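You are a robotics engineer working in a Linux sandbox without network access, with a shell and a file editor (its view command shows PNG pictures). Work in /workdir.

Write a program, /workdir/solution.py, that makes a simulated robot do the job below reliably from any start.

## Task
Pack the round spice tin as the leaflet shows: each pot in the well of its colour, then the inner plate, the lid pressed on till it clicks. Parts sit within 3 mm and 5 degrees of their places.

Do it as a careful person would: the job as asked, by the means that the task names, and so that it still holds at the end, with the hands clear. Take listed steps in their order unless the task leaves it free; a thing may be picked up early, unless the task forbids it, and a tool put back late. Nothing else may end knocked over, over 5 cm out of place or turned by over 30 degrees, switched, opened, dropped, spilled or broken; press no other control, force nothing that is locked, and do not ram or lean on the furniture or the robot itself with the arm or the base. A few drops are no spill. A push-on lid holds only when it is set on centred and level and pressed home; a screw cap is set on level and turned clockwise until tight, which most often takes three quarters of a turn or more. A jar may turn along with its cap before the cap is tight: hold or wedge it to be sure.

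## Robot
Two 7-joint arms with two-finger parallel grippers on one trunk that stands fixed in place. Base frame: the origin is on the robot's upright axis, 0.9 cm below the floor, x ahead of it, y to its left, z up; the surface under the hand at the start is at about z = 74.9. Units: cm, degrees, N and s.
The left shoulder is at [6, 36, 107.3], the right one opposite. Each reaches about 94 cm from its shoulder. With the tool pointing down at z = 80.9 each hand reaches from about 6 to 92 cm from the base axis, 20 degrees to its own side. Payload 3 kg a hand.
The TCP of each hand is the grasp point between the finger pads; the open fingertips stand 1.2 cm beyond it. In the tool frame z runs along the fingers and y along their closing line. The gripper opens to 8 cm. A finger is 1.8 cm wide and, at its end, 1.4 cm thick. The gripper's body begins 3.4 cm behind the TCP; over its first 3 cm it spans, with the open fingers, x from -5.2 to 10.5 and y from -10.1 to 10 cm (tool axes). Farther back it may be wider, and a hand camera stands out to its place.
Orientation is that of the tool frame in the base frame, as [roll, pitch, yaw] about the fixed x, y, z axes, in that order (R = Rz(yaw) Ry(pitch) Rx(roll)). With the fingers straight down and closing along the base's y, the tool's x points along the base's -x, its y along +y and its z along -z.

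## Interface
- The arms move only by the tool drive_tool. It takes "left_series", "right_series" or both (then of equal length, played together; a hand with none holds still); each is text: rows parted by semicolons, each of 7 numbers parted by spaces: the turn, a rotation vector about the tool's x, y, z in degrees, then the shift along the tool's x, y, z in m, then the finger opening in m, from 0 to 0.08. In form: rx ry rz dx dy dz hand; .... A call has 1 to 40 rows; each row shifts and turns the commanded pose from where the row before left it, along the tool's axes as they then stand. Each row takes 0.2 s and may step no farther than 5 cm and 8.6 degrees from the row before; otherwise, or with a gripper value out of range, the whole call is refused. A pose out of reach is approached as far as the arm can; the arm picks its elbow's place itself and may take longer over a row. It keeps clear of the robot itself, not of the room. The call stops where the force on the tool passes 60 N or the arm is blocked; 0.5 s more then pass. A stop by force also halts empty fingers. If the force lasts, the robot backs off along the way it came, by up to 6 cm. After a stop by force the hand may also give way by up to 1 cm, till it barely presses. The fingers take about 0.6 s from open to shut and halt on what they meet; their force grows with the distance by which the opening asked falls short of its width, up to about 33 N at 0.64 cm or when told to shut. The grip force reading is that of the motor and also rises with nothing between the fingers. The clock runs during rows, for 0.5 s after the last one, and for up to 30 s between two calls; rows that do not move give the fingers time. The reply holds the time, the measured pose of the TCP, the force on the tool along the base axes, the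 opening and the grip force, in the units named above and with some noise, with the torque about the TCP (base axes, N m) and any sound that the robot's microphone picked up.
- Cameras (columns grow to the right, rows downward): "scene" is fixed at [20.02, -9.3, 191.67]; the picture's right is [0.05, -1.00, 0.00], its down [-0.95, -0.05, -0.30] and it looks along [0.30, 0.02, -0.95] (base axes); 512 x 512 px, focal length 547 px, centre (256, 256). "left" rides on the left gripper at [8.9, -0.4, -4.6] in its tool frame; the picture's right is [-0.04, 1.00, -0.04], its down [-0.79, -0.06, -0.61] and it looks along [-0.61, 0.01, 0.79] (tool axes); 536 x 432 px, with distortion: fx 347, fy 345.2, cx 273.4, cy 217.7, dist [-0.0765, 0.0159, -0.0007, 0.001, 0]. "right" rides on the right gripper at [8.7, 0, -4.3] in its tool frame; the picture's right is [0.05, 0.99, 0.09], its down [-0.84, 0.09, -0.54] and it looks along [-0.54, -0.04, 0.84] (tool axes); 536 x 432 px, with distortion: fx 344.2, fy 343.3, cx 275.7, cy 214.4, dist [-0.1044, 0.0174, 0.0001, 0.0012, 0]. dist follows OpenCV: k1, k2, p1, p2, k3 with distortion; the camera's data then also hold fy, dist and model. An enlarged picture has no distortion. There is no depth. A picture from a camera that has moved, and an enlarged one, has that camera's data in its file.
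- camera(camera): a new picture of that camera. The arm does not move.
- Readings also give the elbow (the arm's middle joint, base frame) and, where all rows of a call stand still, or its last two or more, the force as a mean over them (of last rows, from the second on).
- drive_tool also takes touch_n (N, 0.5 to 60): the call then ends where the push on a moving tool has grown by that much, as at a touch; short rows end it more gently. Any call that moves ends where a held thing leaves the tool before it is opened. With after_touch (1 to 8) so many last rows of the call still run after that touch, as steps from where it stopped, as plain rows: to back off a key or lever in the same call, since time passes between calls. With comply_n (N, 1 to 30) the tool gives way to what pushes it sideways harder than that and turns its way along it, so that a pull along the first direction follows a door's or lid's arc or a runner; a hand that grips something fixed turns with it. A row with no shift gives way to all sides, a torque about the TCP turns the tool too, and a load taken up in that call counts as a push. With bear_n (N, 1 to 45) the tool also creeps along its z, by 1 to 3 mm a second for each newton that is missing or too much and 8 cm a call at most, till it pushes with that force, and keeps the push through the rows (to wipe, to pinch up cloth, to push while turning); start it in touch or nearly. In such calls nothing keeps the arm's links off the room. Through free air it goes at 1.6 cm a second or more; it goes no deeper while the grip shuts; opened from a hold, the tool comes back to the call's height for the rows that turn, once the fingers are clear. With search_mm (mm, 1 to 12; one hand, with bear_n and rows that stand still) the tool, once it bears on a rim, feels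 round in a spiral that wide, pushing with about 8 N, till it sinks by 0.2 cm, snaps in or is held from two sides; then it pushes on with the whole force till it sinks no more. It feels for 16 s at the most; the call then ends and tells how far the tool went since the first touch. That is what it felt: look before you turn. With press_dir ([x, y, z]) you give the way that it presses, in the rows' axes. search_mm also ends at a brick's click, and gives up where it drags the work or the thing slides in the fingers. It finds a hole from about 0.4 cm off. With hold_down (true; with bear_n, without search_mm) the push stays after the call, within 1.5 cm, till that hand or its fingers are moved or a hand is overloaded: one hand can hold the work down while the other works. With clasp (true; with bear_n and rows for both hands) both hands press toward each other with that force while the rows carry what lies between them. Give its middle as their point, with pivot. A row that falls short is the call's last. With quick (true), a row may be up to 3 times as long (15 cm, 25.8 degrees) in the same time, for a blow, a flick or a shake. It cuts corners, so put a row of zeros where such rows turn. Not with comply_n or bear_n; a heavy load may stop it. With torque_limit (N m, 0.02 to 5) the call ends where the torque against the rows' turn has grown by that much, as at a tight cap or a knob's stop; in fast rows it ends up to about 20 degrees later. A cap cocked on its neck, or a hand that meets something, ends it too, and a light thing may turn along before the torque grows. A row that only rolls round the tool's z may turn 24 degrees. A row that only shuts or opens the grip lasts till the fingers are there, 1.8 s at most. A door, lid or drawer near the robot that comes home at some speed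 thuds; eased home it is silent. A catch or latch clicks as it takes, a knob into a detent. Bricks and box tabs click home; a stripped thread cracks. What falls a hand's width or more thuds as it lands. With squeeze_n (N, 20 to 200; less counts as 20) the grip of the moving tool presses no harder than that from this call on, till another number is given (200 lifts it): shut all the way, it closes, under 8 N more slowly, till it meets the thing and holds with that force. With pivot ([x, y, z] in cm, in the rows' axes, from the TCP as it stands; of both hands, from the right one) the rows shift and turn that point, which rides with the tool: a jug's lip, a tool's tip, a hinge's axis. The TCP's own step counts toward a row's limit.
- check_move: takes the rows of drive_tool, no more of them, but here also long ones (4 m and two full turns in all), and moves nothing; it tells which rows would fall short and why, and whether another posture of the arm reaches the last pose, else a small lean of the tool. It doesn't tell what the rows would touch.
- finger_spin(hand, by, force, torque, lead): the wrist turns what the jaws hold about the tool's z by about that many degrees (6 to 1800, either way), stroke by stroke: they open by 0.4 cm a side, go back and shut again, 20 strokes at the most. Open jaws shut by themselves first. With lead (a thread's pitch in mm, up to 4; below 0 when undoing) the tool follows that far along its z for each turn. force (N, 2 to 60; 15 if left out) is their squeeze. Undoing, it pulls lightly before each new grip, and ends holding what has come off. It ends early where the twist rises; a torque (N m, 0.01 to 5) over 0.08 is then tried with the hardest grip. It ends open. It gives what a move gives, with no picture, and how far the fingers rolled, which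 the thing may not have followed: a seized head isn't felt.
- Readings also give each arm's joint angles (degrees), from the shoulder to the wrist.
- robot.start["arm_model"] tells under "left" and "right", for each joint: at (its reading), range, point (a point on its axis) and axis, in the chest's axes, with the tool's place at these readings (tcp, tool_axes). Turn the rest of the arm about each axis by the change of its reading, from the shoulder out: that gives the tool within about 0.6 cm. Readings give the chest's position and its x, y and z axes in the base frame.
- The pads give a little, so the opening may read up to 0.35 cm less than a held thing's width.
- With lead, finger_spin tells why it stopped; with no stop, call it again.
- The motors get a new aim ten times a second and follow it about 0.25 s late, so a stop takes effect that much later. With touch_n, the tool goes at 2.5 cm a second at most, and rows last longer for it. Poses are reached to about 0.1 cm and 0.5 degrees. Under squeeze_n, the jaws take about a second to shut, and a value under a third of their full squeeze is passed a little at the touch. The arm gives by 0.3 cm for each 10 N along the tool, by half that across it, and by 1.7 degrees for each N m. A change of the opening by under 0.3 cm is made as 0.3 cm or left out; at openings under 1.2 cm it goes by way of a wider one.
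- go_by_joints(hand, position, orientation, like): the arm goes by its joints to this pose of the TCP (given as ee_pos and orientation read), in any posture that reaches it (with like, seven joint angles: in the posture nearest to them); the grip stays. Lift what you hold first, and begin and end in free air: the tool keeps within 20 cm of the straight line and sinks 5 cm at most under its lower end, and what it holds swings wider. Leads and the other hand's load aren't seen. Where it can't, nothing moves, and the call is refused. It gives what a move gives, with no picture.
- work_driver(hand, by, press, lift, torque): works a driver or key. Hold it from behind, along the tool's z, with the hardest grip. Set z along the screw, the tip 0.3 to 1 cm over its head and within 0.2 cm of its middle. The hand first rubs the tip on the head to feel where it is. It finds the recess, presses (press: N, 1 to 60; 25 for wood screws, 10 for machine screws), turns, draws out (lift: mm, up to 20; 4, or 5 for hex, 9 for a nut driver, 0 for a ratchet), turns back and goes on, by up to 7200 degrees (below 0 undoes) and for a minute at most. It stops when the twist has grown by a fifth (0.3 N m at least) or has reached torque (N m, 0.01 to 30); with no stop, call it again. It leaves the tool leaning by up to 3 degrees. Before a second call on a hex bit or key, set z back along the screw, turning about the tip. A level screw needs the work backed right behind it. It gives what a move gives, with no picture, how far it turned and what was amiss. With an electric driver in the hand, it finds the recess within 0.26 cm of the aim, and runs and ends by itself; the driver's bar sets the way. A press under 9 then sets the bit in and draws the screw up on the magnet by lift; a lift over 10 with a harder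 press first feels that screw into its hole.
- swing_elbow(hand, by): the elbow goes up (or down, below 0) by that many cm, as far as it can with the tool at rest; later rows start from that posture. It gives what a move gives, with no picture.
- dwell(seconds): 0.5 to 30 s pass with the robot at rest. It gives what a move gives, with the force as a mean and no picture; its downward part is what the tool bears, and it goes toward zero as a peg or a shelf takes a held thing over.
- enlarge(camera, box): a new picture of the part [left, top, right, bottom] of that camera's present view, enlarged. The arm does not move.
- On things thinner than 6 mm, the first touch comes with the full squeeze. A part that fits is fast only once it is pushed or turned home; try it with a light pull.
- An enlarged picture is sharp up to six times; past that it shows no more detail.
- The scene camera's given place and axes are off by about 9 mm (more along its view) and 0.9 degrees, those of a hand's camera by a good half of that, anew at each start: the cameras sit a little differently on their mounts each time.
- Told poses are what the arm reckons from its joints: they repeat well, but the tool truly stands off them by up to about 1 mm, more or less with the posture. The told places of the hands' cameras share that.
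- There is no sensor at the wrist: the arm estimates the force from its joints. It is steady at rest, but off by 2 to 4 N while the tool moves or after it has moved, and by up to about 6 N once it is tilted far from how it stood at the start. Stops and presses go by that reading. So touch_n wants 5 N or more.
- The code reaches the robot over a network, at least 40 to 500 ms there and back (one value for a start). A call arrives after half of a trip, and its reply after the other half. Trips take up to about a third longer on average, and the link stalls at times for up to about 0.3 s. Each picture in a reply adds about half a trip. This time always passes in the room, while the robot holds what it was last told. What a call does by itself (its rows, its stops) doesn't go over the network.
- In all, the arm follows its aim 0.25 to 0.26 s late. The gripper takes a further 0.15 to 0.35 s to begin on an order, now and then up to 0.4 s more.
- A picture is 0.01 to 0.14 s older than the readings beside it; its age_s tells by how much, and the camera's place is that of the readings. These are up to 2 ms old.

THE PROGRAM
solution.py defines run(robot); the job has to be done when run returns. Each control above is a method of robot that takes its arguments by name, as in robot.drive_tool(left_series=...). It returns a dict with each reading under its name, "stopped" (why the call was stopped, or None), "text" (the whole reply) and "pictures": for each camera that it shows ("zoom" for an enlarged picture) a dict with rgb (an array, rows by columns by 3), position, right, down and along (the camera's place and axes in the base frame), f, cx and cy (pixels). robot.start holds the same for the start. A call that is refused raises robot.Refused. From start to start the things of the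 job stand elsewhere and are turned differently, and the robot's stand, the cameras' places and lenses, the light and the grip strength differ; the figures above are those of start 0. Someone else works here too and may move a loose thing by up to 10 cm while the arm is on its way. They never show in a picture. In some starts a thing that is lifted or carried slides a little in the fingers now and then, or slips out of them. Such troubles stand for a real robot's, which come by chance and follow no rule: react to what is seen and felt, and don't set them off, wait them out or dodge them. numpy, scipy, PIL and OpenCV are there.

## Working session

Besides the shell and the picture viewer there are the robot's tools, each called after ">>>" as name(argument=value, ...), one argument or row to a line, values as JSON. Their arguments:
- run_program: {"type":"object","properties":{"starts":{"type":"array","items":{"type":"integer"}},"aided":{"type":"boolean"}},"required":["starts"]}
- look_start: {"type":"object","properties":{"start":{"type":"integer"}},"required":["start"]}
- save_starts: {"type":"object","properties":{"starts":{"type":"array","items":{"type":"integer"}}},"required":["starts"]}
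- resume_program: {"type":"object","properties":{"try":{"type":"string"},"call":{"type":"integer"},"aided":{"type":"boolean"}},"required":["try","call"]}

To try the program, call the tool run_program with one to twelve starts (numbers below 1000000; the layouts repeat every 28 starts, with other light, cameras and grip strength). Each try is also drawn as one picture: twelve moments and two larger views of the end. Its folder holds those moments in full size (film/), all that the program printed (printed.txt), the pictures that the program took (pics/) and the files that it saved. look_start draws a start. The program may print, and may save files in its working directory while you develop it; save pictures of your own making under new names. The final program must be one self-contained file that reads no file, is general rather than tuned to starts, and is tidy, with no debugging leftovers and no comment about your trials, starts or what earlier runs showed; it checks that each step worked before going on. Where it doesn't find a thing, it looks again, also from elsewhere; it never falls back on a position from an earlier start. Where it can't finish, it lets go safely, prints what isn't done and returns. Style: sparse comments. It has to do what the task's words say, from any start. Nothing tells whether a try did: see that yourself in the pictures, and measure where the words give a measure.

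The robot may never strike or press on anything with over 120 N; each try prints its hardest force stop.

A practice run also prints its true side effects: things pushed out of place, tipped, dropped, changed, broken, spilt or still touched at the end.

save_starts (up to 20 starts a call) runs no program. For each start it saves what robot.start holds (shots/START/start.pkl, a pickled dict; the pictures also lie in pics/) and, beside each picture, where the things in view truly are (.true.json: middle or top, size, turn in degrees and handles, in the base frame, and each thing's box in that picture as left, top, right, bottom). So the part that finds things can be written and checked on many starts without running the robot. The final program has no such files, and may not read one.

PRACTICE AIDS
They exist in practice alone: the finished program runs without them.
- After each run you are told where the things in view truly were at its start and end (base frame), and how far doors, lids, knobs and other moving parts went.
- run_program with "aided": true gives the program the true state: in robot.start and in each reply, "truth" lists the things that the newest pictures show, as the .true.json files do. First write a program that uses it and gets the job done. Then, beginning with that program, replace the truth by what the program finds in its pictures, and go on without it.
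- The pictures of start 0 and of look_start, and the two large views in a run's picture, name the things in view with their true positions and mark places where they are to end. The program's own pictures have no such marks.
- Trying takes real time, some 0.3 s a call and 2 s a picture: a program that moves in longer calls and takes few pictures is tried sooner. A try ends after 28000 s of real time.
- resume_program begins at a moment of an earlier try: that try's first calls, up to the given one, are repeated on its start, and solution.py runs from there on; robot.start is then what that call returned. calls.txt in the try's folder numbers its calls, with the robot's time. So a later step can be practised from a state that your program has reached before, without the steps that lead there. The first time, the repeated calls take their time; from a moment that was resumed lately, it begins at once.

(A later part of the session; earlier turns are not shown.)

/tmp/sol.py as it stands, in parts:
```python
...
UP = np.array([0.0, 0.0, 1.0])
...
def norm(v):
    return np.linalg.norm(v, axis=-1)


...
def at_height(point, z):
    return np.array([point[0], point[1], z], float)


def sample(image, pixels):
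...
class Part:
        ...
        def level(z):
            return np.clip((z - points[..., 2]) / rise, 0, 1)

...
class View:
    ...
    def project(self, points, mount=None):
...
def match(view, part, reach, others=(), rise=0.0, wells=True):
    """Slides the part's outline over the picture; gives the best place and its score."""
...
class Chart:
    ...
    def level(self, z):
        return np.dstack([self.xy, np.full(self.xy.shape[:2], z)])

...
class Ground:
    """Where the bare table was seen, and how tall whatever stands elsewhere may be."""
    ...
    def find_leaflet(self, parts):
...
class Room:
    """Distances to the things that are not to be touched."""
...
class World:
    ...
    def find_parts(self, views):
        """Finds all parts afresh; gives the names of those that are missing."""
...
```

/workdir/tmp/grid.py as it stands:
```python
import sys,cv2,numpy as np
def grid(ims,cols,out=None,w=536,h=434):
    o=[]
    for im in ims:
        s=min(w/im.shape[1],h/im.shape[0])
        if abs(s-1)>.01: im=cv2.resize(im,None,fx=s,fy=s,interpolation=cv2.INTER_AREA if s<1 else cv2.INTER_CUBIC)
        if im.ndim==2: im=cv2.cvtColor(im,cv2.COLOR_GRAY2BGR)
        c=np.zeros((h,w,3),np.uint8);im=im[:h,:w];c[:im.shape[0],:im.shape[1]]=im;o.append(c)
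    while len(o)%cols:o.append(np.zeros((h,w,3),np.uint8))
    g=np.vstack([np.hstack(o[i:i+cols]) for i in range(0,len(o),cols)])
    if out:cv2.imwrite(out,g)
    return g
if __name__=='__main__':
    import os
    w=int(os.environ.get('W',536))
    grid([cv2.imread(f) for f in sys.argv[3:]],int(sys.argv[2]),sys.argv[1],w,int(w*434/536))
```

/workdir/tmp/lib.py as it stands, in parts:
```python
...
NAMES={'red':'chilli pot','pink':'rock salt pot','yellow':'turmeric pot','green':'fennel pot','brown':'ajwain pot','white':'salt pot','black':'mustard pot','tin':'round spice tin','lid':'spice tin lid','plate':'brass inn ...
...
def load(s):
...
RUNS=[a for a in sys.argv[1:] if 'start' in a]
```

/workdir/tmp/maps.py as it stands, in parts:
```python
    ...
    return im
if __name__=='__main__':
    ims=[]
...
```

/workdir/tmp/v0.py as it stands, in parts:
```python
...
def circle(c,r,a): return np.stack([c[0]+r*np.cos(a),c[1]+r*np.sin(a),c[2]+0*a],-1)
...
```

```bash
cd /workdir/tmp; grep -vE "drive|route|pot\b" ../runs/017_start49/log.txt | head -30 | cut -c1-150; cat ../src/c_world.py
```

```text
 16   posture left [1.20 -28.30 1.40 116.10 0.70 92.30 2.30]
 28  look [66.86 -48.49 81.76] inf
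 28  look [66.86 -48.49 81.76] 1.40
 30  look [58.49 59.40 81.76] 1.14
 33  look [58.49 59.40 81.76] inf
 33  look [55.08 -50.18 81.76] inf
 33  look [55.08 -50.18 81.76] 0.77
 36  look [104.25 27.70 81.76] inf
 36  look [104.25 27.70 81.76] 8.53
 39  look [55.27 10.16 77.67] 2.73
 41  look [55.27 10.16 77.67] 1.33
 43  look [55.27 10.16 77.67] 1.21
 45  look [55.27 10.16 77.67] 2.33
 48  look [55.27 10.16 77.67] 1.30
 50  look [55.27 10.16 77.67] 1.29
 52   posture right [0.70 -28.70 1.70 116.50 0.80 92.00 1.90]
 54  tin 0.91 0.92 [-0.07 0.09 0.00] err[0.10 0.05 0.01] tilt 0
 54 tin 6 73.79 0.98 err[0.10 -0.01 0.04] tilt 0
 54  look [95.50 -2.58 93.39] 1.98
 56 order ['black', 'brown', 'red', 'pink', 'green', 'white', 'yellow'] True
 56 grasp black 13.19 left 1.44 [-0.42 -0.01 -0.91] [0.42 0.00 -0.91] 1.47 0.37 0.00 False
 59  see black 0.83 0.77 [-0.05 0.04 0.00] err[0.07 0.01 0.08] tilt 0
 61  see black 0.75 0.58 [0.02 -0.01 0.00] err[0.09 0.00 0.08] tilt 0
 64  relay 4.45 [78.97 41.95 79.09] 24.90 0.00
 70 grasp black 0.09 left 49.73 [0.00 0.00 -1.00] [0.00 0.00 -1.00] 1.47 0.00 0.00 True
 72  see black 0.76 0.74 [-0.02 -0.11 0.00] err[0.04 -0.07 0.08] tilt 0
 74  see black 0.80 0.86 [0.04 0.08 0.00] err[0.08 0.01 0.08] tilt 0
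 79  load 0.65 [0.02 0.00 5.00] [0.02 -0.02 5.07] 0.22 err[0.17 0.06 -0.03] tilt 0
 79  tin 0.93 0.84 [0.02 0.02 0.00] err[0.13 0.01 0.04] tilt 0
 82  left -0.09


class World:
    """What is known about the table and the things on it."""

    def __init__(self):
        self.cameras = {name: Camera() for name in SIDES}
        self.table, self.scale = 74.0, 1.0
        self.parts, self.wells, self.sightings = {}, {}, []
        self.room, self.packed, self.lost = None, set(), set()

    @property
    def things(self):
        return list(self.parts.values())

    def locate_discs(self, seen):
        """Rough places of the large parts and rough mounts, from (view, part) pairs."""
        self.scale = np.median([part.scale for _, part in seen])
        seen = [(view, part) for view, part in seen if abs(part.scale / self.scale - 1) < 0.06]
        sightings = []
        for name in {part.name for _, part in seen}:
            group = [(view, part) for view, part in seen if part.name == name]
            places = np.array([part.pos for _, part in group])
            close = norm(places[:, None] - places) < 3.5
            members = close[close.sum(1).argmax()]
            part = self.parts[name] = group[0][1].moved(places[members].mean(0))
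            out = around(8)
            local = part.shape.radius * out + part.shape.top * UP
            for view, apparent in itertools.compress(group, members):
                points = apparent.place(local)
                sightings.append((view, part, local, view.project(points), view.normals(points, np.cross(UP, out))))
        self.table, self.scale = adjust(sightings, self.table, self.scale, 0.25, 25)

    def calibrate(self, views, parts, reaches, wells=True, keep=False):
        """Improves all estimates with the edges of these parts in these views."""
        for reach in reaches:
            fresh = []
            for view, part in itertools.product(views, parts):
                apparent = match(view, part, reach, self.things, wells=wells)[0] if reach else part
                *found, sought = trace(view, apparent, 2.5 if reach else 1.5, self.things, wells)
                if len(found[0]) > max(25, 0.55 * sought):
                    fresh.append((view, part, *found))
            self.table, self.scale = adjust(self.sightings + fresh, self.table, self.scale, 0.08 + reach / 8)
        for part in self.things:
            part.scale = self.scale
            if abs(part.pos[2] - self.table) < 0.4:
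                part.pos[2] = self.table
        if keep:
            self.sightings += fresh

    def balance_colours(self, views):
        lid = self.parts["lid"]
        for camera in self.cameras.values():
            greys = [face_colour(view, lid.place(LID.top * UP), lid.radius) for view in views if view.camera is camera]
            greys = [grey.mean() / grey for grey in greys if grey is not None]
            if greys:
                camera.gain = np.clip(camera.gain * np.median(greys, axis=0), 0.8, 1.25)

    def find_parts(self, views):
        """Finds all parts afresh; gives the names of those that are missing."""
        self.parts, self.sightings = {}, []
        for view in views:
            view.mask_fingers(1.0)
        seen = [(view, part) for view in views for part in find_discs(view, self.table)]
        if seen:
            self.locate_discs(seen)
        if len(self.parts) == 3:
            for view in views:
                view.mask_fingers()
            self.calibrate(views, self.things, (1.0, 0.5), wells=False)
            self.balance_colours(views)
            self.parts["tin"] = turn_of_wells(views, self.parts["tin"])
            self.calibrate(views, self.things, (0.4,))
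            self.parts.update(find_pots(views, self.table, self.scale, self.things, Chart(0.25)))
            self.calibrate(views, self.things, (0, 0), keep=True)
        return [title(name) for name in ("tin", "plate", "lid", *COLOURS) if name not in self.parts]

    def others(self, name):
        return [part for part in self.things if part.name != name]

    def seat(self, name):
        """The part as it is to sit in the tin."""
        part = self.parts[name]
        return part.moved(self.parts["tin"].place(WELLS[self.wells.get(name, 0)] + part.shape.seat * UP), np.zeros(3))

    def is_seated(self, part):
        off = part.pos - self.seat(part.name).pos
        aside, tilt = (0.6, 5) if part.shape == POT else (0.9, 2.5)
        return norm(off[:2]) < aside and abs(off[2]) < 0.4 and part.tilt < tilt

    def shows_seated(self, view, name):
        found = match(view, self.seat(name), 0.9)[0] if name == "lid" else self.seat(name)
        found, share = refine([view], found, [0.1, 0.1, 0, 0, 0, 0], self.things, reaches=(5, 2.5))
        found, share = refine([view], found, [0.05, 0.05, 0.05, 0.005, 0.005, 0], self.things, reaches=(2.5, 1.5))
        DEBUG(" placed", name, share, found.pos - self.seat(name).pos, found.tilt, ERR(found))
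        return share > (0.45 if name in COLOURS else 0.6) and self.is_seated(found)

    def track(self, view, name, slack):
        """Updates the part's place from a close view."""
        guess, score = match(view, self.parts[name], slack, self.things)
        found, share = refine([view], guess, [0.5, 0.5, 0, 0, 0, 0], self.things)
        DEBUG(" see", name, score, share, found.pos - self.parts[name].pos, ERR(found))
        if score + share < 0.8:
            raise Trouble("it isn't where it was")
        self.parts[name] = found

    def pack(self, name):
        self.packed.add(name)
        self.parts[name] = self.seat(name)

    def track_tin(self, view, slack, held=None):
        """Updates the place of the tin and of what is in it; False if the view doesn't show it near there."""
        tin = self.parts["tin"]
        others = [held, *self.others(held.name)] if held else self.things
        guess, score = match(view, tin, slack, others, wells=slack < 2)
        if norm(guess.pos - tin.pos) > 0.8:
            others = [held] if held else []
            guess = turn_of_wells([view], guess, others)
        found, share = refine([view], guess, [0.5, 0.5, 0, 0, 0, 0.03], others)
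        DEBUG(" tin", score, share, found.pos - tin.pos, ERR(found))
        if score < 0.55 or share < 0.35:
            return False
        self.parts["tin"] = found
        self.parts.update({name: self.seat(name) for name in self.packed})
        return True
```

```bash
cd /workdir/tmp; cat > v1.py <<'E'
# dump the views of the final map of a run
from lib import *
for s in RUNS:
    if os.path.exists(f'votes_{s}.pkl'):continue
    l=[l.split() for l in open(f'/workdir/runs/{s}/log.txt') if re.match(r' *\d+ tin \d ',l)][0]
    n,k=int(l[0]),int(l[2])
    T,V,W=load(s)
    V=[v for v in V if v.call<=n]
    W.find_parts(V[:12])
    V=V[:len(V)-k]
    G=Ground(V[:12],W.table);L=G.find_leaflet(W.things)
    for v in V:v.truth=None;v.__dict__.pop('field',0)
    W.sightings=[]
    pickle.dump((T,V,W,L),open(f'votes_{s}.pkl','wb'));print(s,len(V),[t for t in T if t not in NAMES.values() and t!='leaflet'],flush=True)
E
(python3 v1.py 017_start4{2,3,4,5,6} 015_start{28,30,32,33} 014_start2{0,1,2,3} 012_start{1,10,12} > v1a.txt 2>&1 & python3 v1.py 017_start4{7,8,9} 017_start5{0,1} 014_start2{4,5,6,7} 013_start{11,13,2,4} 012_start{6,9} > v1b.txt 2>&1; wait); cat v1a.txt v1b.txt | cut -c1-200; ls -la votes_* | head -3
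```

```text
017_start42 19 ['vacuum flask', 'water bottle', 'steel tumbler']
017_start43 16 ['water bottle']
017_start44 13 ['vacuum flask', 'oil bottle']
017_start45 19 ['steel tumbler', 'kulfi mould']
017_start46 19 ['kulfi mould', 'pepper mill']
015_start28 17 ['vacuum flask']
015_start30 16 ['vacuum flask']
015_start32 16 ['kitchen roll']
015_start33 15 ['pepper mill']
014_start20 15 []
014_start21 18 ['pepper mill', 'kitchen roll']
014_start22 14 []
014_start23 19 ['vacuum flask', 'steel tumbler']
012_start1 13 ['washing-up liquid', 'steel tumbler']
012_start10 18 ['water bottle', 'oil bottle']
012_start12 19 ['oil bottle']
017_start47 14 []
017_start48 13 []
017_start49 16 ['kitchen roll', 'pepper mill']
017_start50 14 ['vacuum flask', 'kitchen roll']
017_start51 16 ['vacuum flask', 'steel tumbler']
014_start24 15 ['steel tumbler']
014_start25 19 ['steel tumbler', 'kitchen roll']
014_start26 17 ['oil bottle', 'kitchen roll']
014_start27 15 ['oil bottle']
013_start11 16 ['vacuum flask', 'pepper mill']
013_start13 16 ['kulfi mould', 'kitchen roll']
013_start2 15 ['vacuum flask']
013_start4 14 ['kitchen roll']
012_start6 17 ['kitchen roll', 'pepper mill']
012_start9 16 []
-rw-r--r-- 1 agent agent  83605568 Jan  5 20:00 votes_012_start1.pkl
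-rw-r--r-- 1 agent agent  98659574 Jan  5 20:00 votes_012_start10.pkl
-rw-r--r-- 1 agent agent 101670237 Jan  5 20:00 votes_012_start12.pkl
```

```bash
cd /workdir/tmp; cat > v2.py <<'E'
from lib import *
def show(R,T,label):
    top=(R.gaps==0).sum(-1)
    im=cv2.applyColorMap((top*7).clip(0,255).astype(np.uint8),cv2.COLORMAP_TURBO);im[top>40]=40;im[R.space>0]=150
    im=cv2.resize(im,None,fx=2,fy=2,interpolation=0)
    px=lambda p:(int((p[1]+90.5)*2),int((p[0]-14.5)*2))
    for t in T.values():
        if t['name']!='leaflet':cv2.circle(im,px(t['centre']),int(t['size'][0]),(255,255,255) if t['name'] not in NAMES.values() else (0,0,0),1)
    im=im[::-1,::-1].copy();cv2.putText(im,label[-7:],(5,14),0,.5,(255,255,255),1)
    out=[];real=np.zeros(top.shape,bool)
    for t in T.values():
        if t['name'] not in NAMES.values() and t['name']!='leaflet':
            d=norm(R.cells[...,:2]-t['centre'][:2]);m=d<t['size'][0]/2;real|=d<t['size'][0]/2+7
            out.append('%s %.0f: %d/%d'%(t['name'][:7],t['size'][2],R.clutter[m].max(),np.median(R.clutter[m])))
    print(label,'phantom',((R.clutter>0)&~real&(R.cells[...,0]<90)).sum(),' | '.join(out),flush=True)
    return im
if __name__=='__main__':
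    from multiprocessing import Pool
    def one(f):
        T,V,W,L=pickle.load(open(f,'rb'))
        if 'first' in sys.argv:V=V[:12]
        return show(Room(Ground(V,W.table),W.things,L),T,f[6:-4])
    ims=Pool(2).map(one,sorted(glob.glob('votes_*.pkl')),1)
    grid(ims,4,'g.png',360,210)
E
time python3 v2.py | sort
```

```text
012_start1 phantom 602 washing 22: 29/29 | steel t 9: 29/0
012_start10 phantom 66 water b 27: 29/23 | oil bot 25: 9/0
012_start12 phantom 239 oil bot 25: 29/25
012_start6 phantom 1121 kitchen 23: 29/27 | pepper  18: 21/18
012_start9 phantom 667 
013_start11 phantom 233 vacuum  26: 29/27 | pepper  18: 19/17
013_start13 phantom 216 kulfi m 10: 13/11 | kitchen 23: 29/29
013_start2 phantom 115 vacuum  26: 29/27
013_start4 phantom 198 kitchen 23: 29/27
014_start20 phantom 307 
014_start21 phantom 1176 pepper  18: 19/17 | kitchen 23: 29/29
014_start22 phantom 620 
014_start23 phantom 116 vacuum  26: 29/29 | steel t 9: 15/11
014_start24 phantom 450 steel t 9: 15/13
014_start25 phantom 248 steel t 9: 21/13 | kitchen 23: 29/25
014_start26 phantom 958 oil bot 25: 0/0 | kitchen 23: 29/29
014_start27 phantom 250 oil bot 25: 0/0
015_start28 phantom 527 vacuum  26: 29/27
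015_start30 phantom 819 vacuum  26: 29/27
015_start32 phantom 279 kitchen 23: 29/29
015_start33 phantom 518 pepper  18: 19/17
017_start42 phantom 64 vacuum  26: 29/27 | water b 27: 29/27 | steel t 9: 23/13
017_start43 phantom 392 water b 27: 29/29
017_start44 phantom 1084 vacuum  26: 29/29 | oil bot 25: 29/16
017_start45 phantom 2107 steel t 9: 13/11 | kulfi m 9: 11/11
017_start46 phantom 401 kulfi m 9: 13/11 | pepper  18: 19/17
017_start47 phantom 391 
017_start48 phantom 299 
017_start49 phantom 1290 kitchen 23: 29/29 | pepper  18: 19/17
017_start50 phantom 323 vacuum  26: 29/29 | kitchen 23: 29/29
017_start51 phantom 752 vacuum  26: 29/29 | steel t 9: 15/13
real	0m28.749s
user	0m52.932s
sys	0m1.883s
```

View /workdir/tmp/g.png

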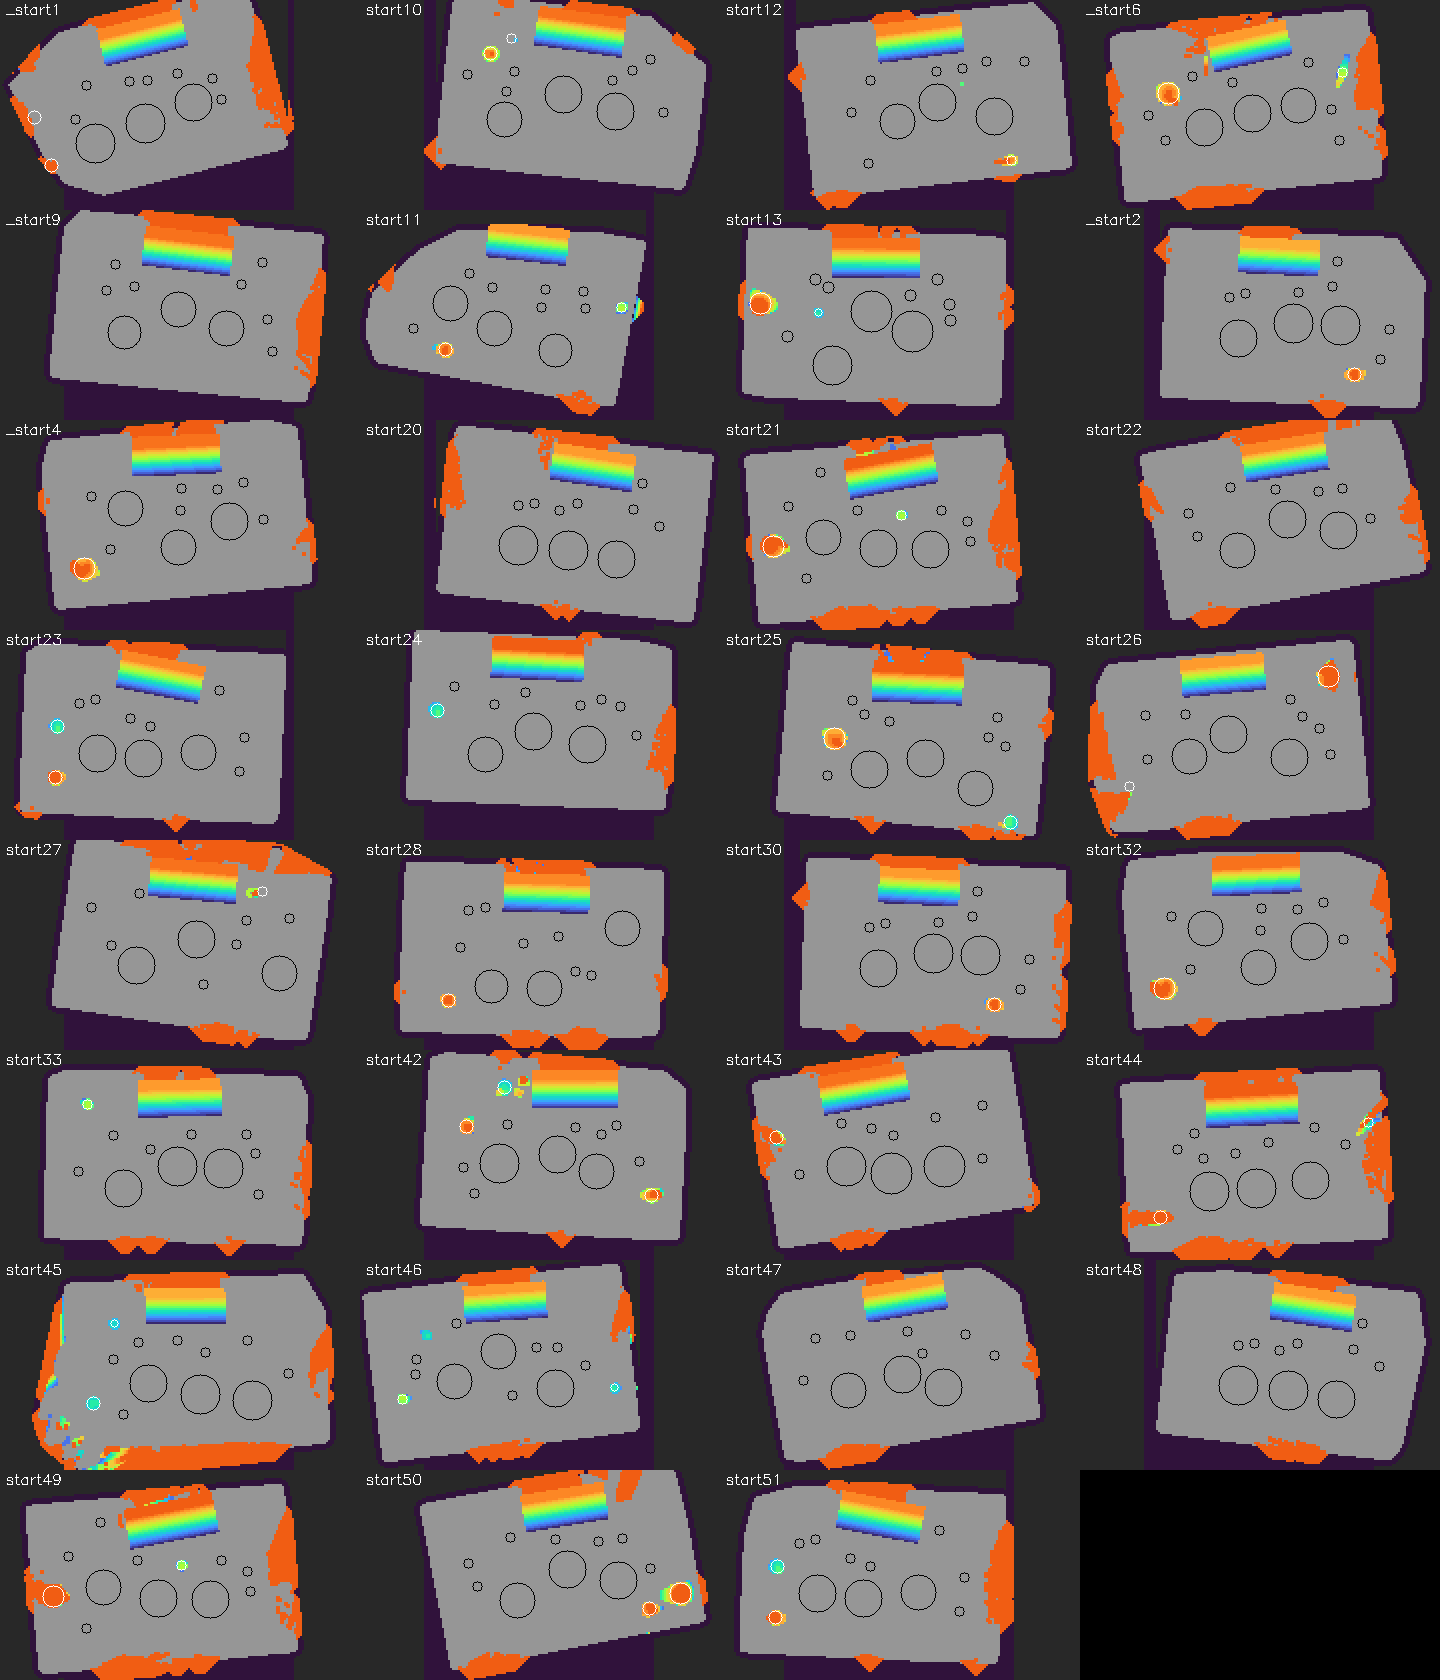

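```bash
cd /workdir/tmp; cat > v3.py <<'E'
from lib import *
name=sys.argv[1];rows=[]
for s in RUNS:
    T,V,W,L=pickle.load(open(f'votes_{s}.pkl','rb'));G=Ground(V,W.table);t=T[name];c=np.array(t['centre']);print(s,t['centre'],t['size'],W.table)
    ims=[]
    for v,(p,w) in zip(V,G.masks):
        lo=at_height(c,W.table);u=v.project(lo+6*UP)
        if not(10<u[0]<526 and 10<u[1]<420):continue
        i=v.rgb.clip(0,255).astype(np.uint8)[...,::-1].copy()
        i[(p>0)&(cv2.erode(p,np.ones((3,3)))==0)]=(0,255,0)
        for z in (0,10,20,25):cv2.circle(i,tuple(v.project(lo+z*UP).astype(int)),2,(0,0,255),-1)
        i=cv2.copyMakeBorder(i,90,90,90,90,0);x,y=u.astype(int);ims.append(i[y:y+180,x:x+180])
    ims=(ims+[np.zeros((180,180,3),np.uint8)]*8)[:8];rows.append(np.hstack(ims))
cv2.imwrite('g.png',np.vstack(rows))
E
python3 v3.py 'oil bottle' 012_start10 012_start12 014_start26 014_start27 017_start44
```

```text
012_start10 [100.2, 13.7, 86.6] [5.4, 5.4, 25.1] 74.11023556324012
012_start12 [39.4, -56.2, 85.6] [5.4, 5.4, 25.1] 72.99210277381587
014_start26 [41.1, 64.9, 87.5] [5.4, 5.4, 25.1] 74.97357217560841
014_start27 [93.7, -41.8, 85.8] [5.4, 5.4, 25.1] 72.99263885830533
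017_start44 [83.1, -54.6, 85.7] [5.4, 5.4, 25.1] 73.18291765413485
```

View /workdir/tmp/g.png

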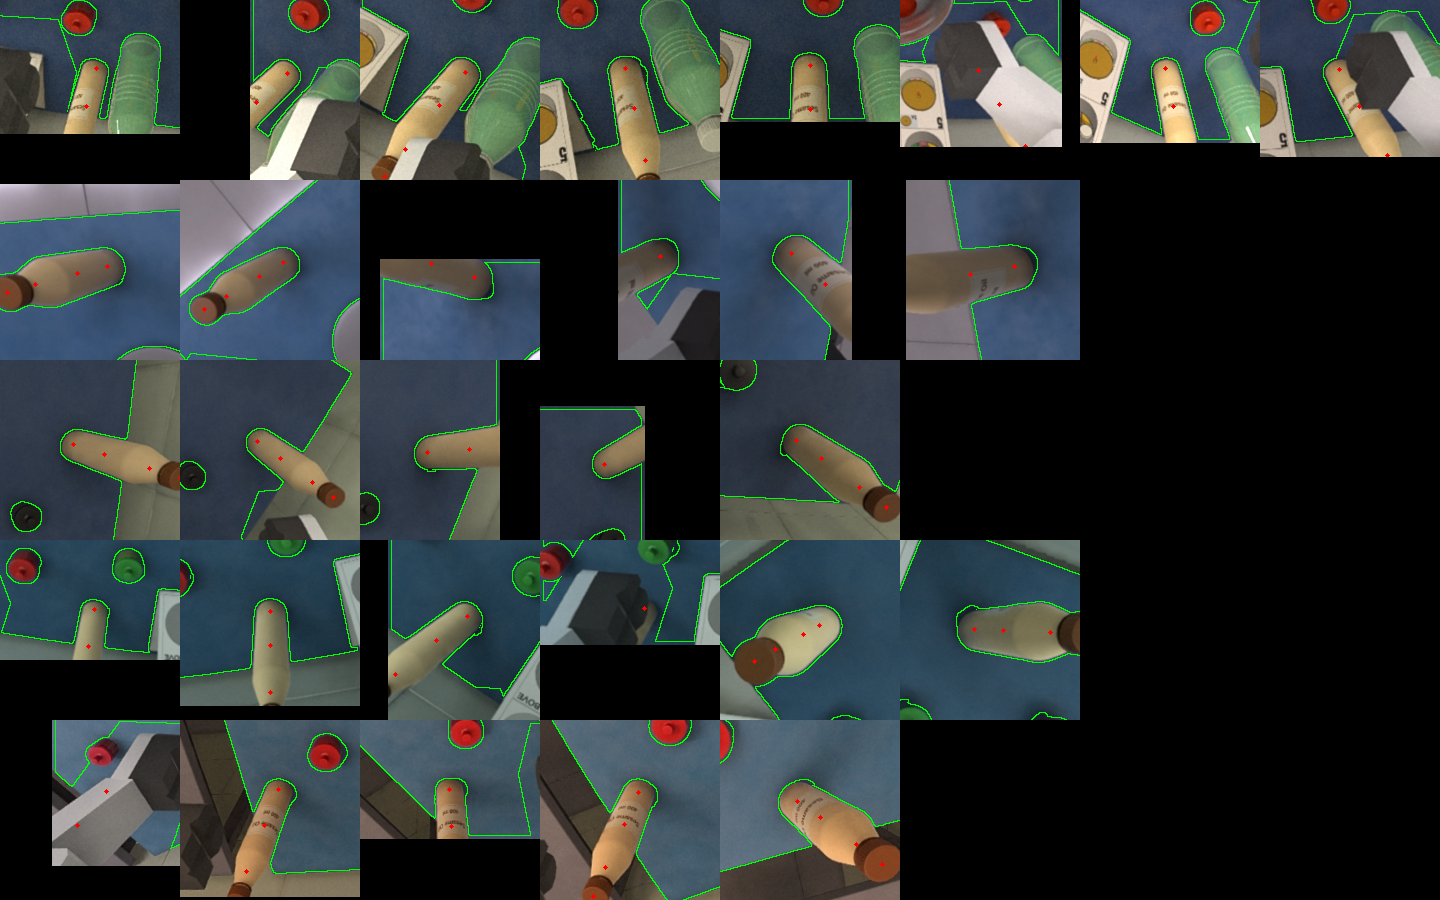

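```bash
cd /workdir/tmp; cat > v4.py <<'E'
from lib import *
from multiprocessing import Pool
def one(f):
    T,V,W,L=pickle.load(open(f,'rb'));V=V[:12];G=Ground(V,W.table)
    pixels=[v.project(G.chart.level(W.table)) for v in V]
    paint,worn=(sum(sample(m[k],at)>250 for m,at in zip(G.masks,pixels)) for k in (0,1))
    im=np.dstack([np.minimum(paint*70,200),(worn>0)*(paint==0)*200,np.minimum(worn*120,255)]).astype(np.uint8)
    px=lambda p:(int((p[1]+90.)*2),int((p[0]-15)*2))
    for t in T.values():
        if t['name']!='leaflet' and t['name'] not in NAMES.values():cv2.circle(im,px(t['centre']),int(t['size'][0])+3,(255,255,255),1)
    im=im[::-1,::-1].copy();cv2.putText(im,f[-11:-4],(5,14),0,.5,(255,255,255),1)
    return im
ims=Pool(2).map(one,sorted(glob.glob('votes_*.pkl')),1)
grid(ims,4,'g.png',360,210)
E
python3 v4.py
```

```text
(no output)
```

View /workdir/tmp/g.png

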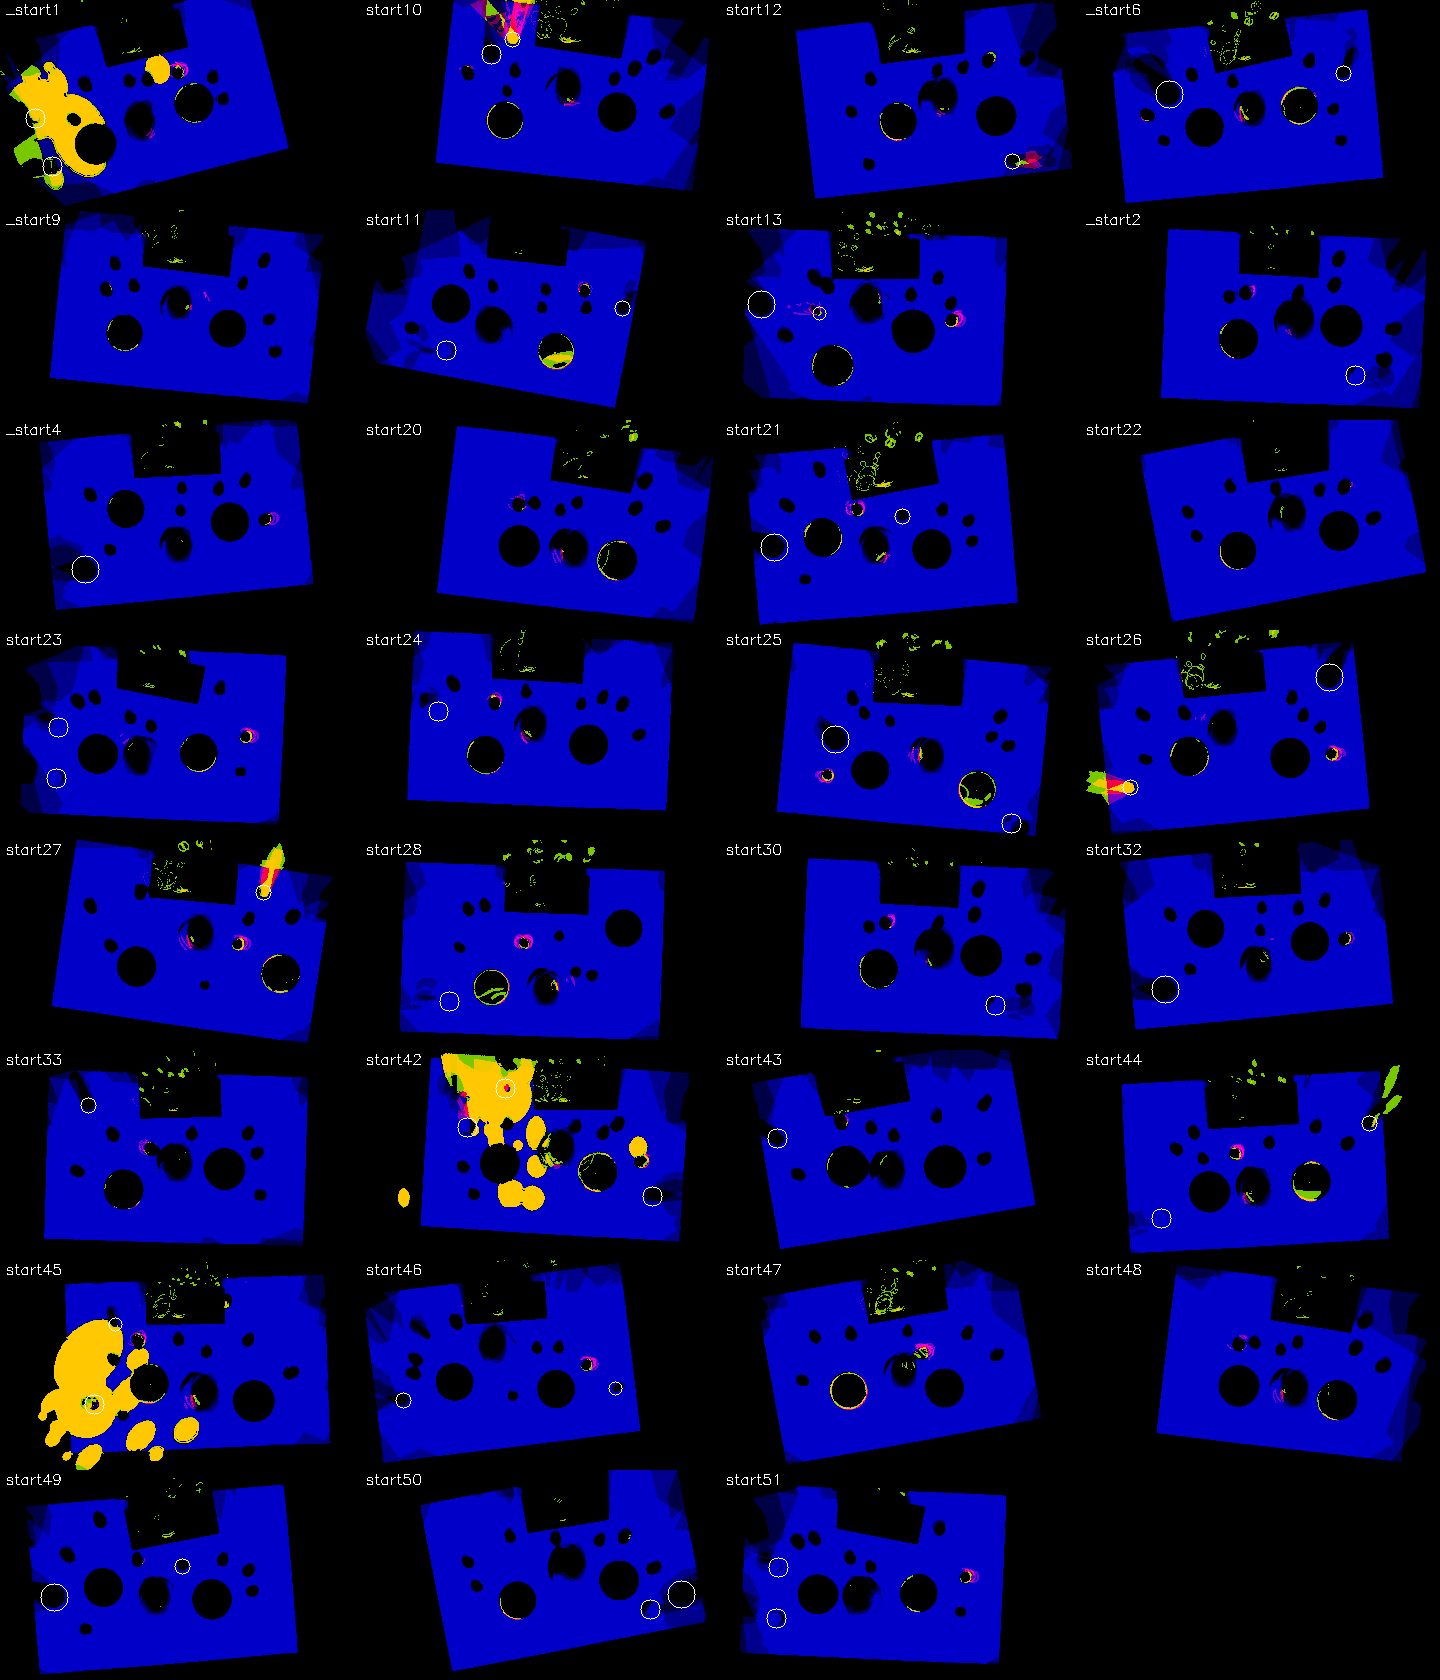

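```bash
cd /workdir/tmp; cat > v5.py <<'E'
from lib import *
from multiprocessing import Pool
def one(f):
    T,V,W,L=pickle.load(open(f,'rb'));out=[]
    for VV in (V[:12],V):
        G=Ground(VV,W.table)
        pixels=[v.project(G.chart.level(W.table)) for v in VV]
        paint,worn=(sum(sample(m[k],at)>250 for m,at in zip(G.masks,pixels)) for k in (0,1))
        lab,n=ndimage.label(worn>=1)
        for k in range(1,n+1):
            m=lab==k
            if m.sum()>200 and ((worn>=2)&m&(paint==0)).sum()>40:
                out.append('%d:(%d,%d) n%d c%.2f'%(len(VV),*G.chart.xy[m].mean(0),m.sum(),(paint[m]>0).sum()/(paint+worn>=2)[m].sum()))
    if out:print(f[-11:-4],*out,flush=True)
Pool(2).map(one,sorted(glob.glob('votes_*.pkl')),1)
E
python3 v5.py | cut -c1-420; python3 v3.py 'vacuum flask' 013_start11 014_start23 015_start28 015_start30 017_start44 017_start50 017_start51
```

```text
_start1 12:(29,62) n282 c0.00 12:(60,62) n5196 c0.00 12:(85,8) n630 c0.15 13:(29,62) n282 c0.00 13:(60,62) n5196 c0.00 13:(85,8) n630 c0.15
start10 12:(110,16) n1291 c0.83 18:(109,14) n1819 c0.90
start12 19:(60,0) n729 c0.57
start11 12:(44,-9) n394 c0.15 16:(44,-9) n396 c0.15
start25 12:(35,-34) n222 c0.19 19:(37,-38) n487 c0.27
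start26 12:(41,75) n965 c0.54 17:(38,73) n1402 c0.78
start27 12:(104,-45) n791 c0.32 15:(100,-45) n1279 c0.72
start28 17:(42,22) n225 c0.43
start42 12:(46,9) n1019 c0.00 12:(61,1) n320 c0.01 12:(69,-50) n359 c0.07 12:(78,2) n481 c0.00 12:(99,24) n5181 c0.05 19:(46,9) n1019 c0.00 19:(63,-30) n264 c0.48 19:(62,0) n493 c0.11 19:(69,-49) n366 c0.15 19:(78,2) n490 c0.00 19:(98,24) n5681 c0.08
start44 12:(47,-23) n228 c0.23 13:(47,-23) n228 c0.23 13:(89,-63) n280 c0.46
start45 12:(21,45) n486 c0.00 12:(31,19) n651 c0.00 12:(58,44) n7681 c0.00 12:(34,-3) n505 c0.00 19:(21,45) n496 c0.00 19:(31,19) n661 c0.00 19:(58,40) n9084 c0.04 19:(34,-3) n524 c0.00
013_start11 [49.5, 46.8, 87.8] [7.6, 7.6, 26.5] 74.5468688120326
014_start23 [45.5, 61.5, 88.1] [7.6, 7.6, 26.5] 74.91659687335503
015_start28 [39.2, 45.1, 88.1] [7.6, 7.6, 26.5] 74.70173724181804
015_start30 [37.2, -47.8, 87.0] [7.6, 7.6, 26.5] 73.65425517699178
017_start44 [35.7, 49.2, 86.4] [7.6, 7.6, 26.5] 73.18291765413485
017_start50 [50.0, -55.4, 86.4] [7.6, 7.6, 26.5] 73.12822219343636
017_start51 [45.5, 61.5, 88.1] [7.6, 7.6, 26.5] 74.81957871291841
```

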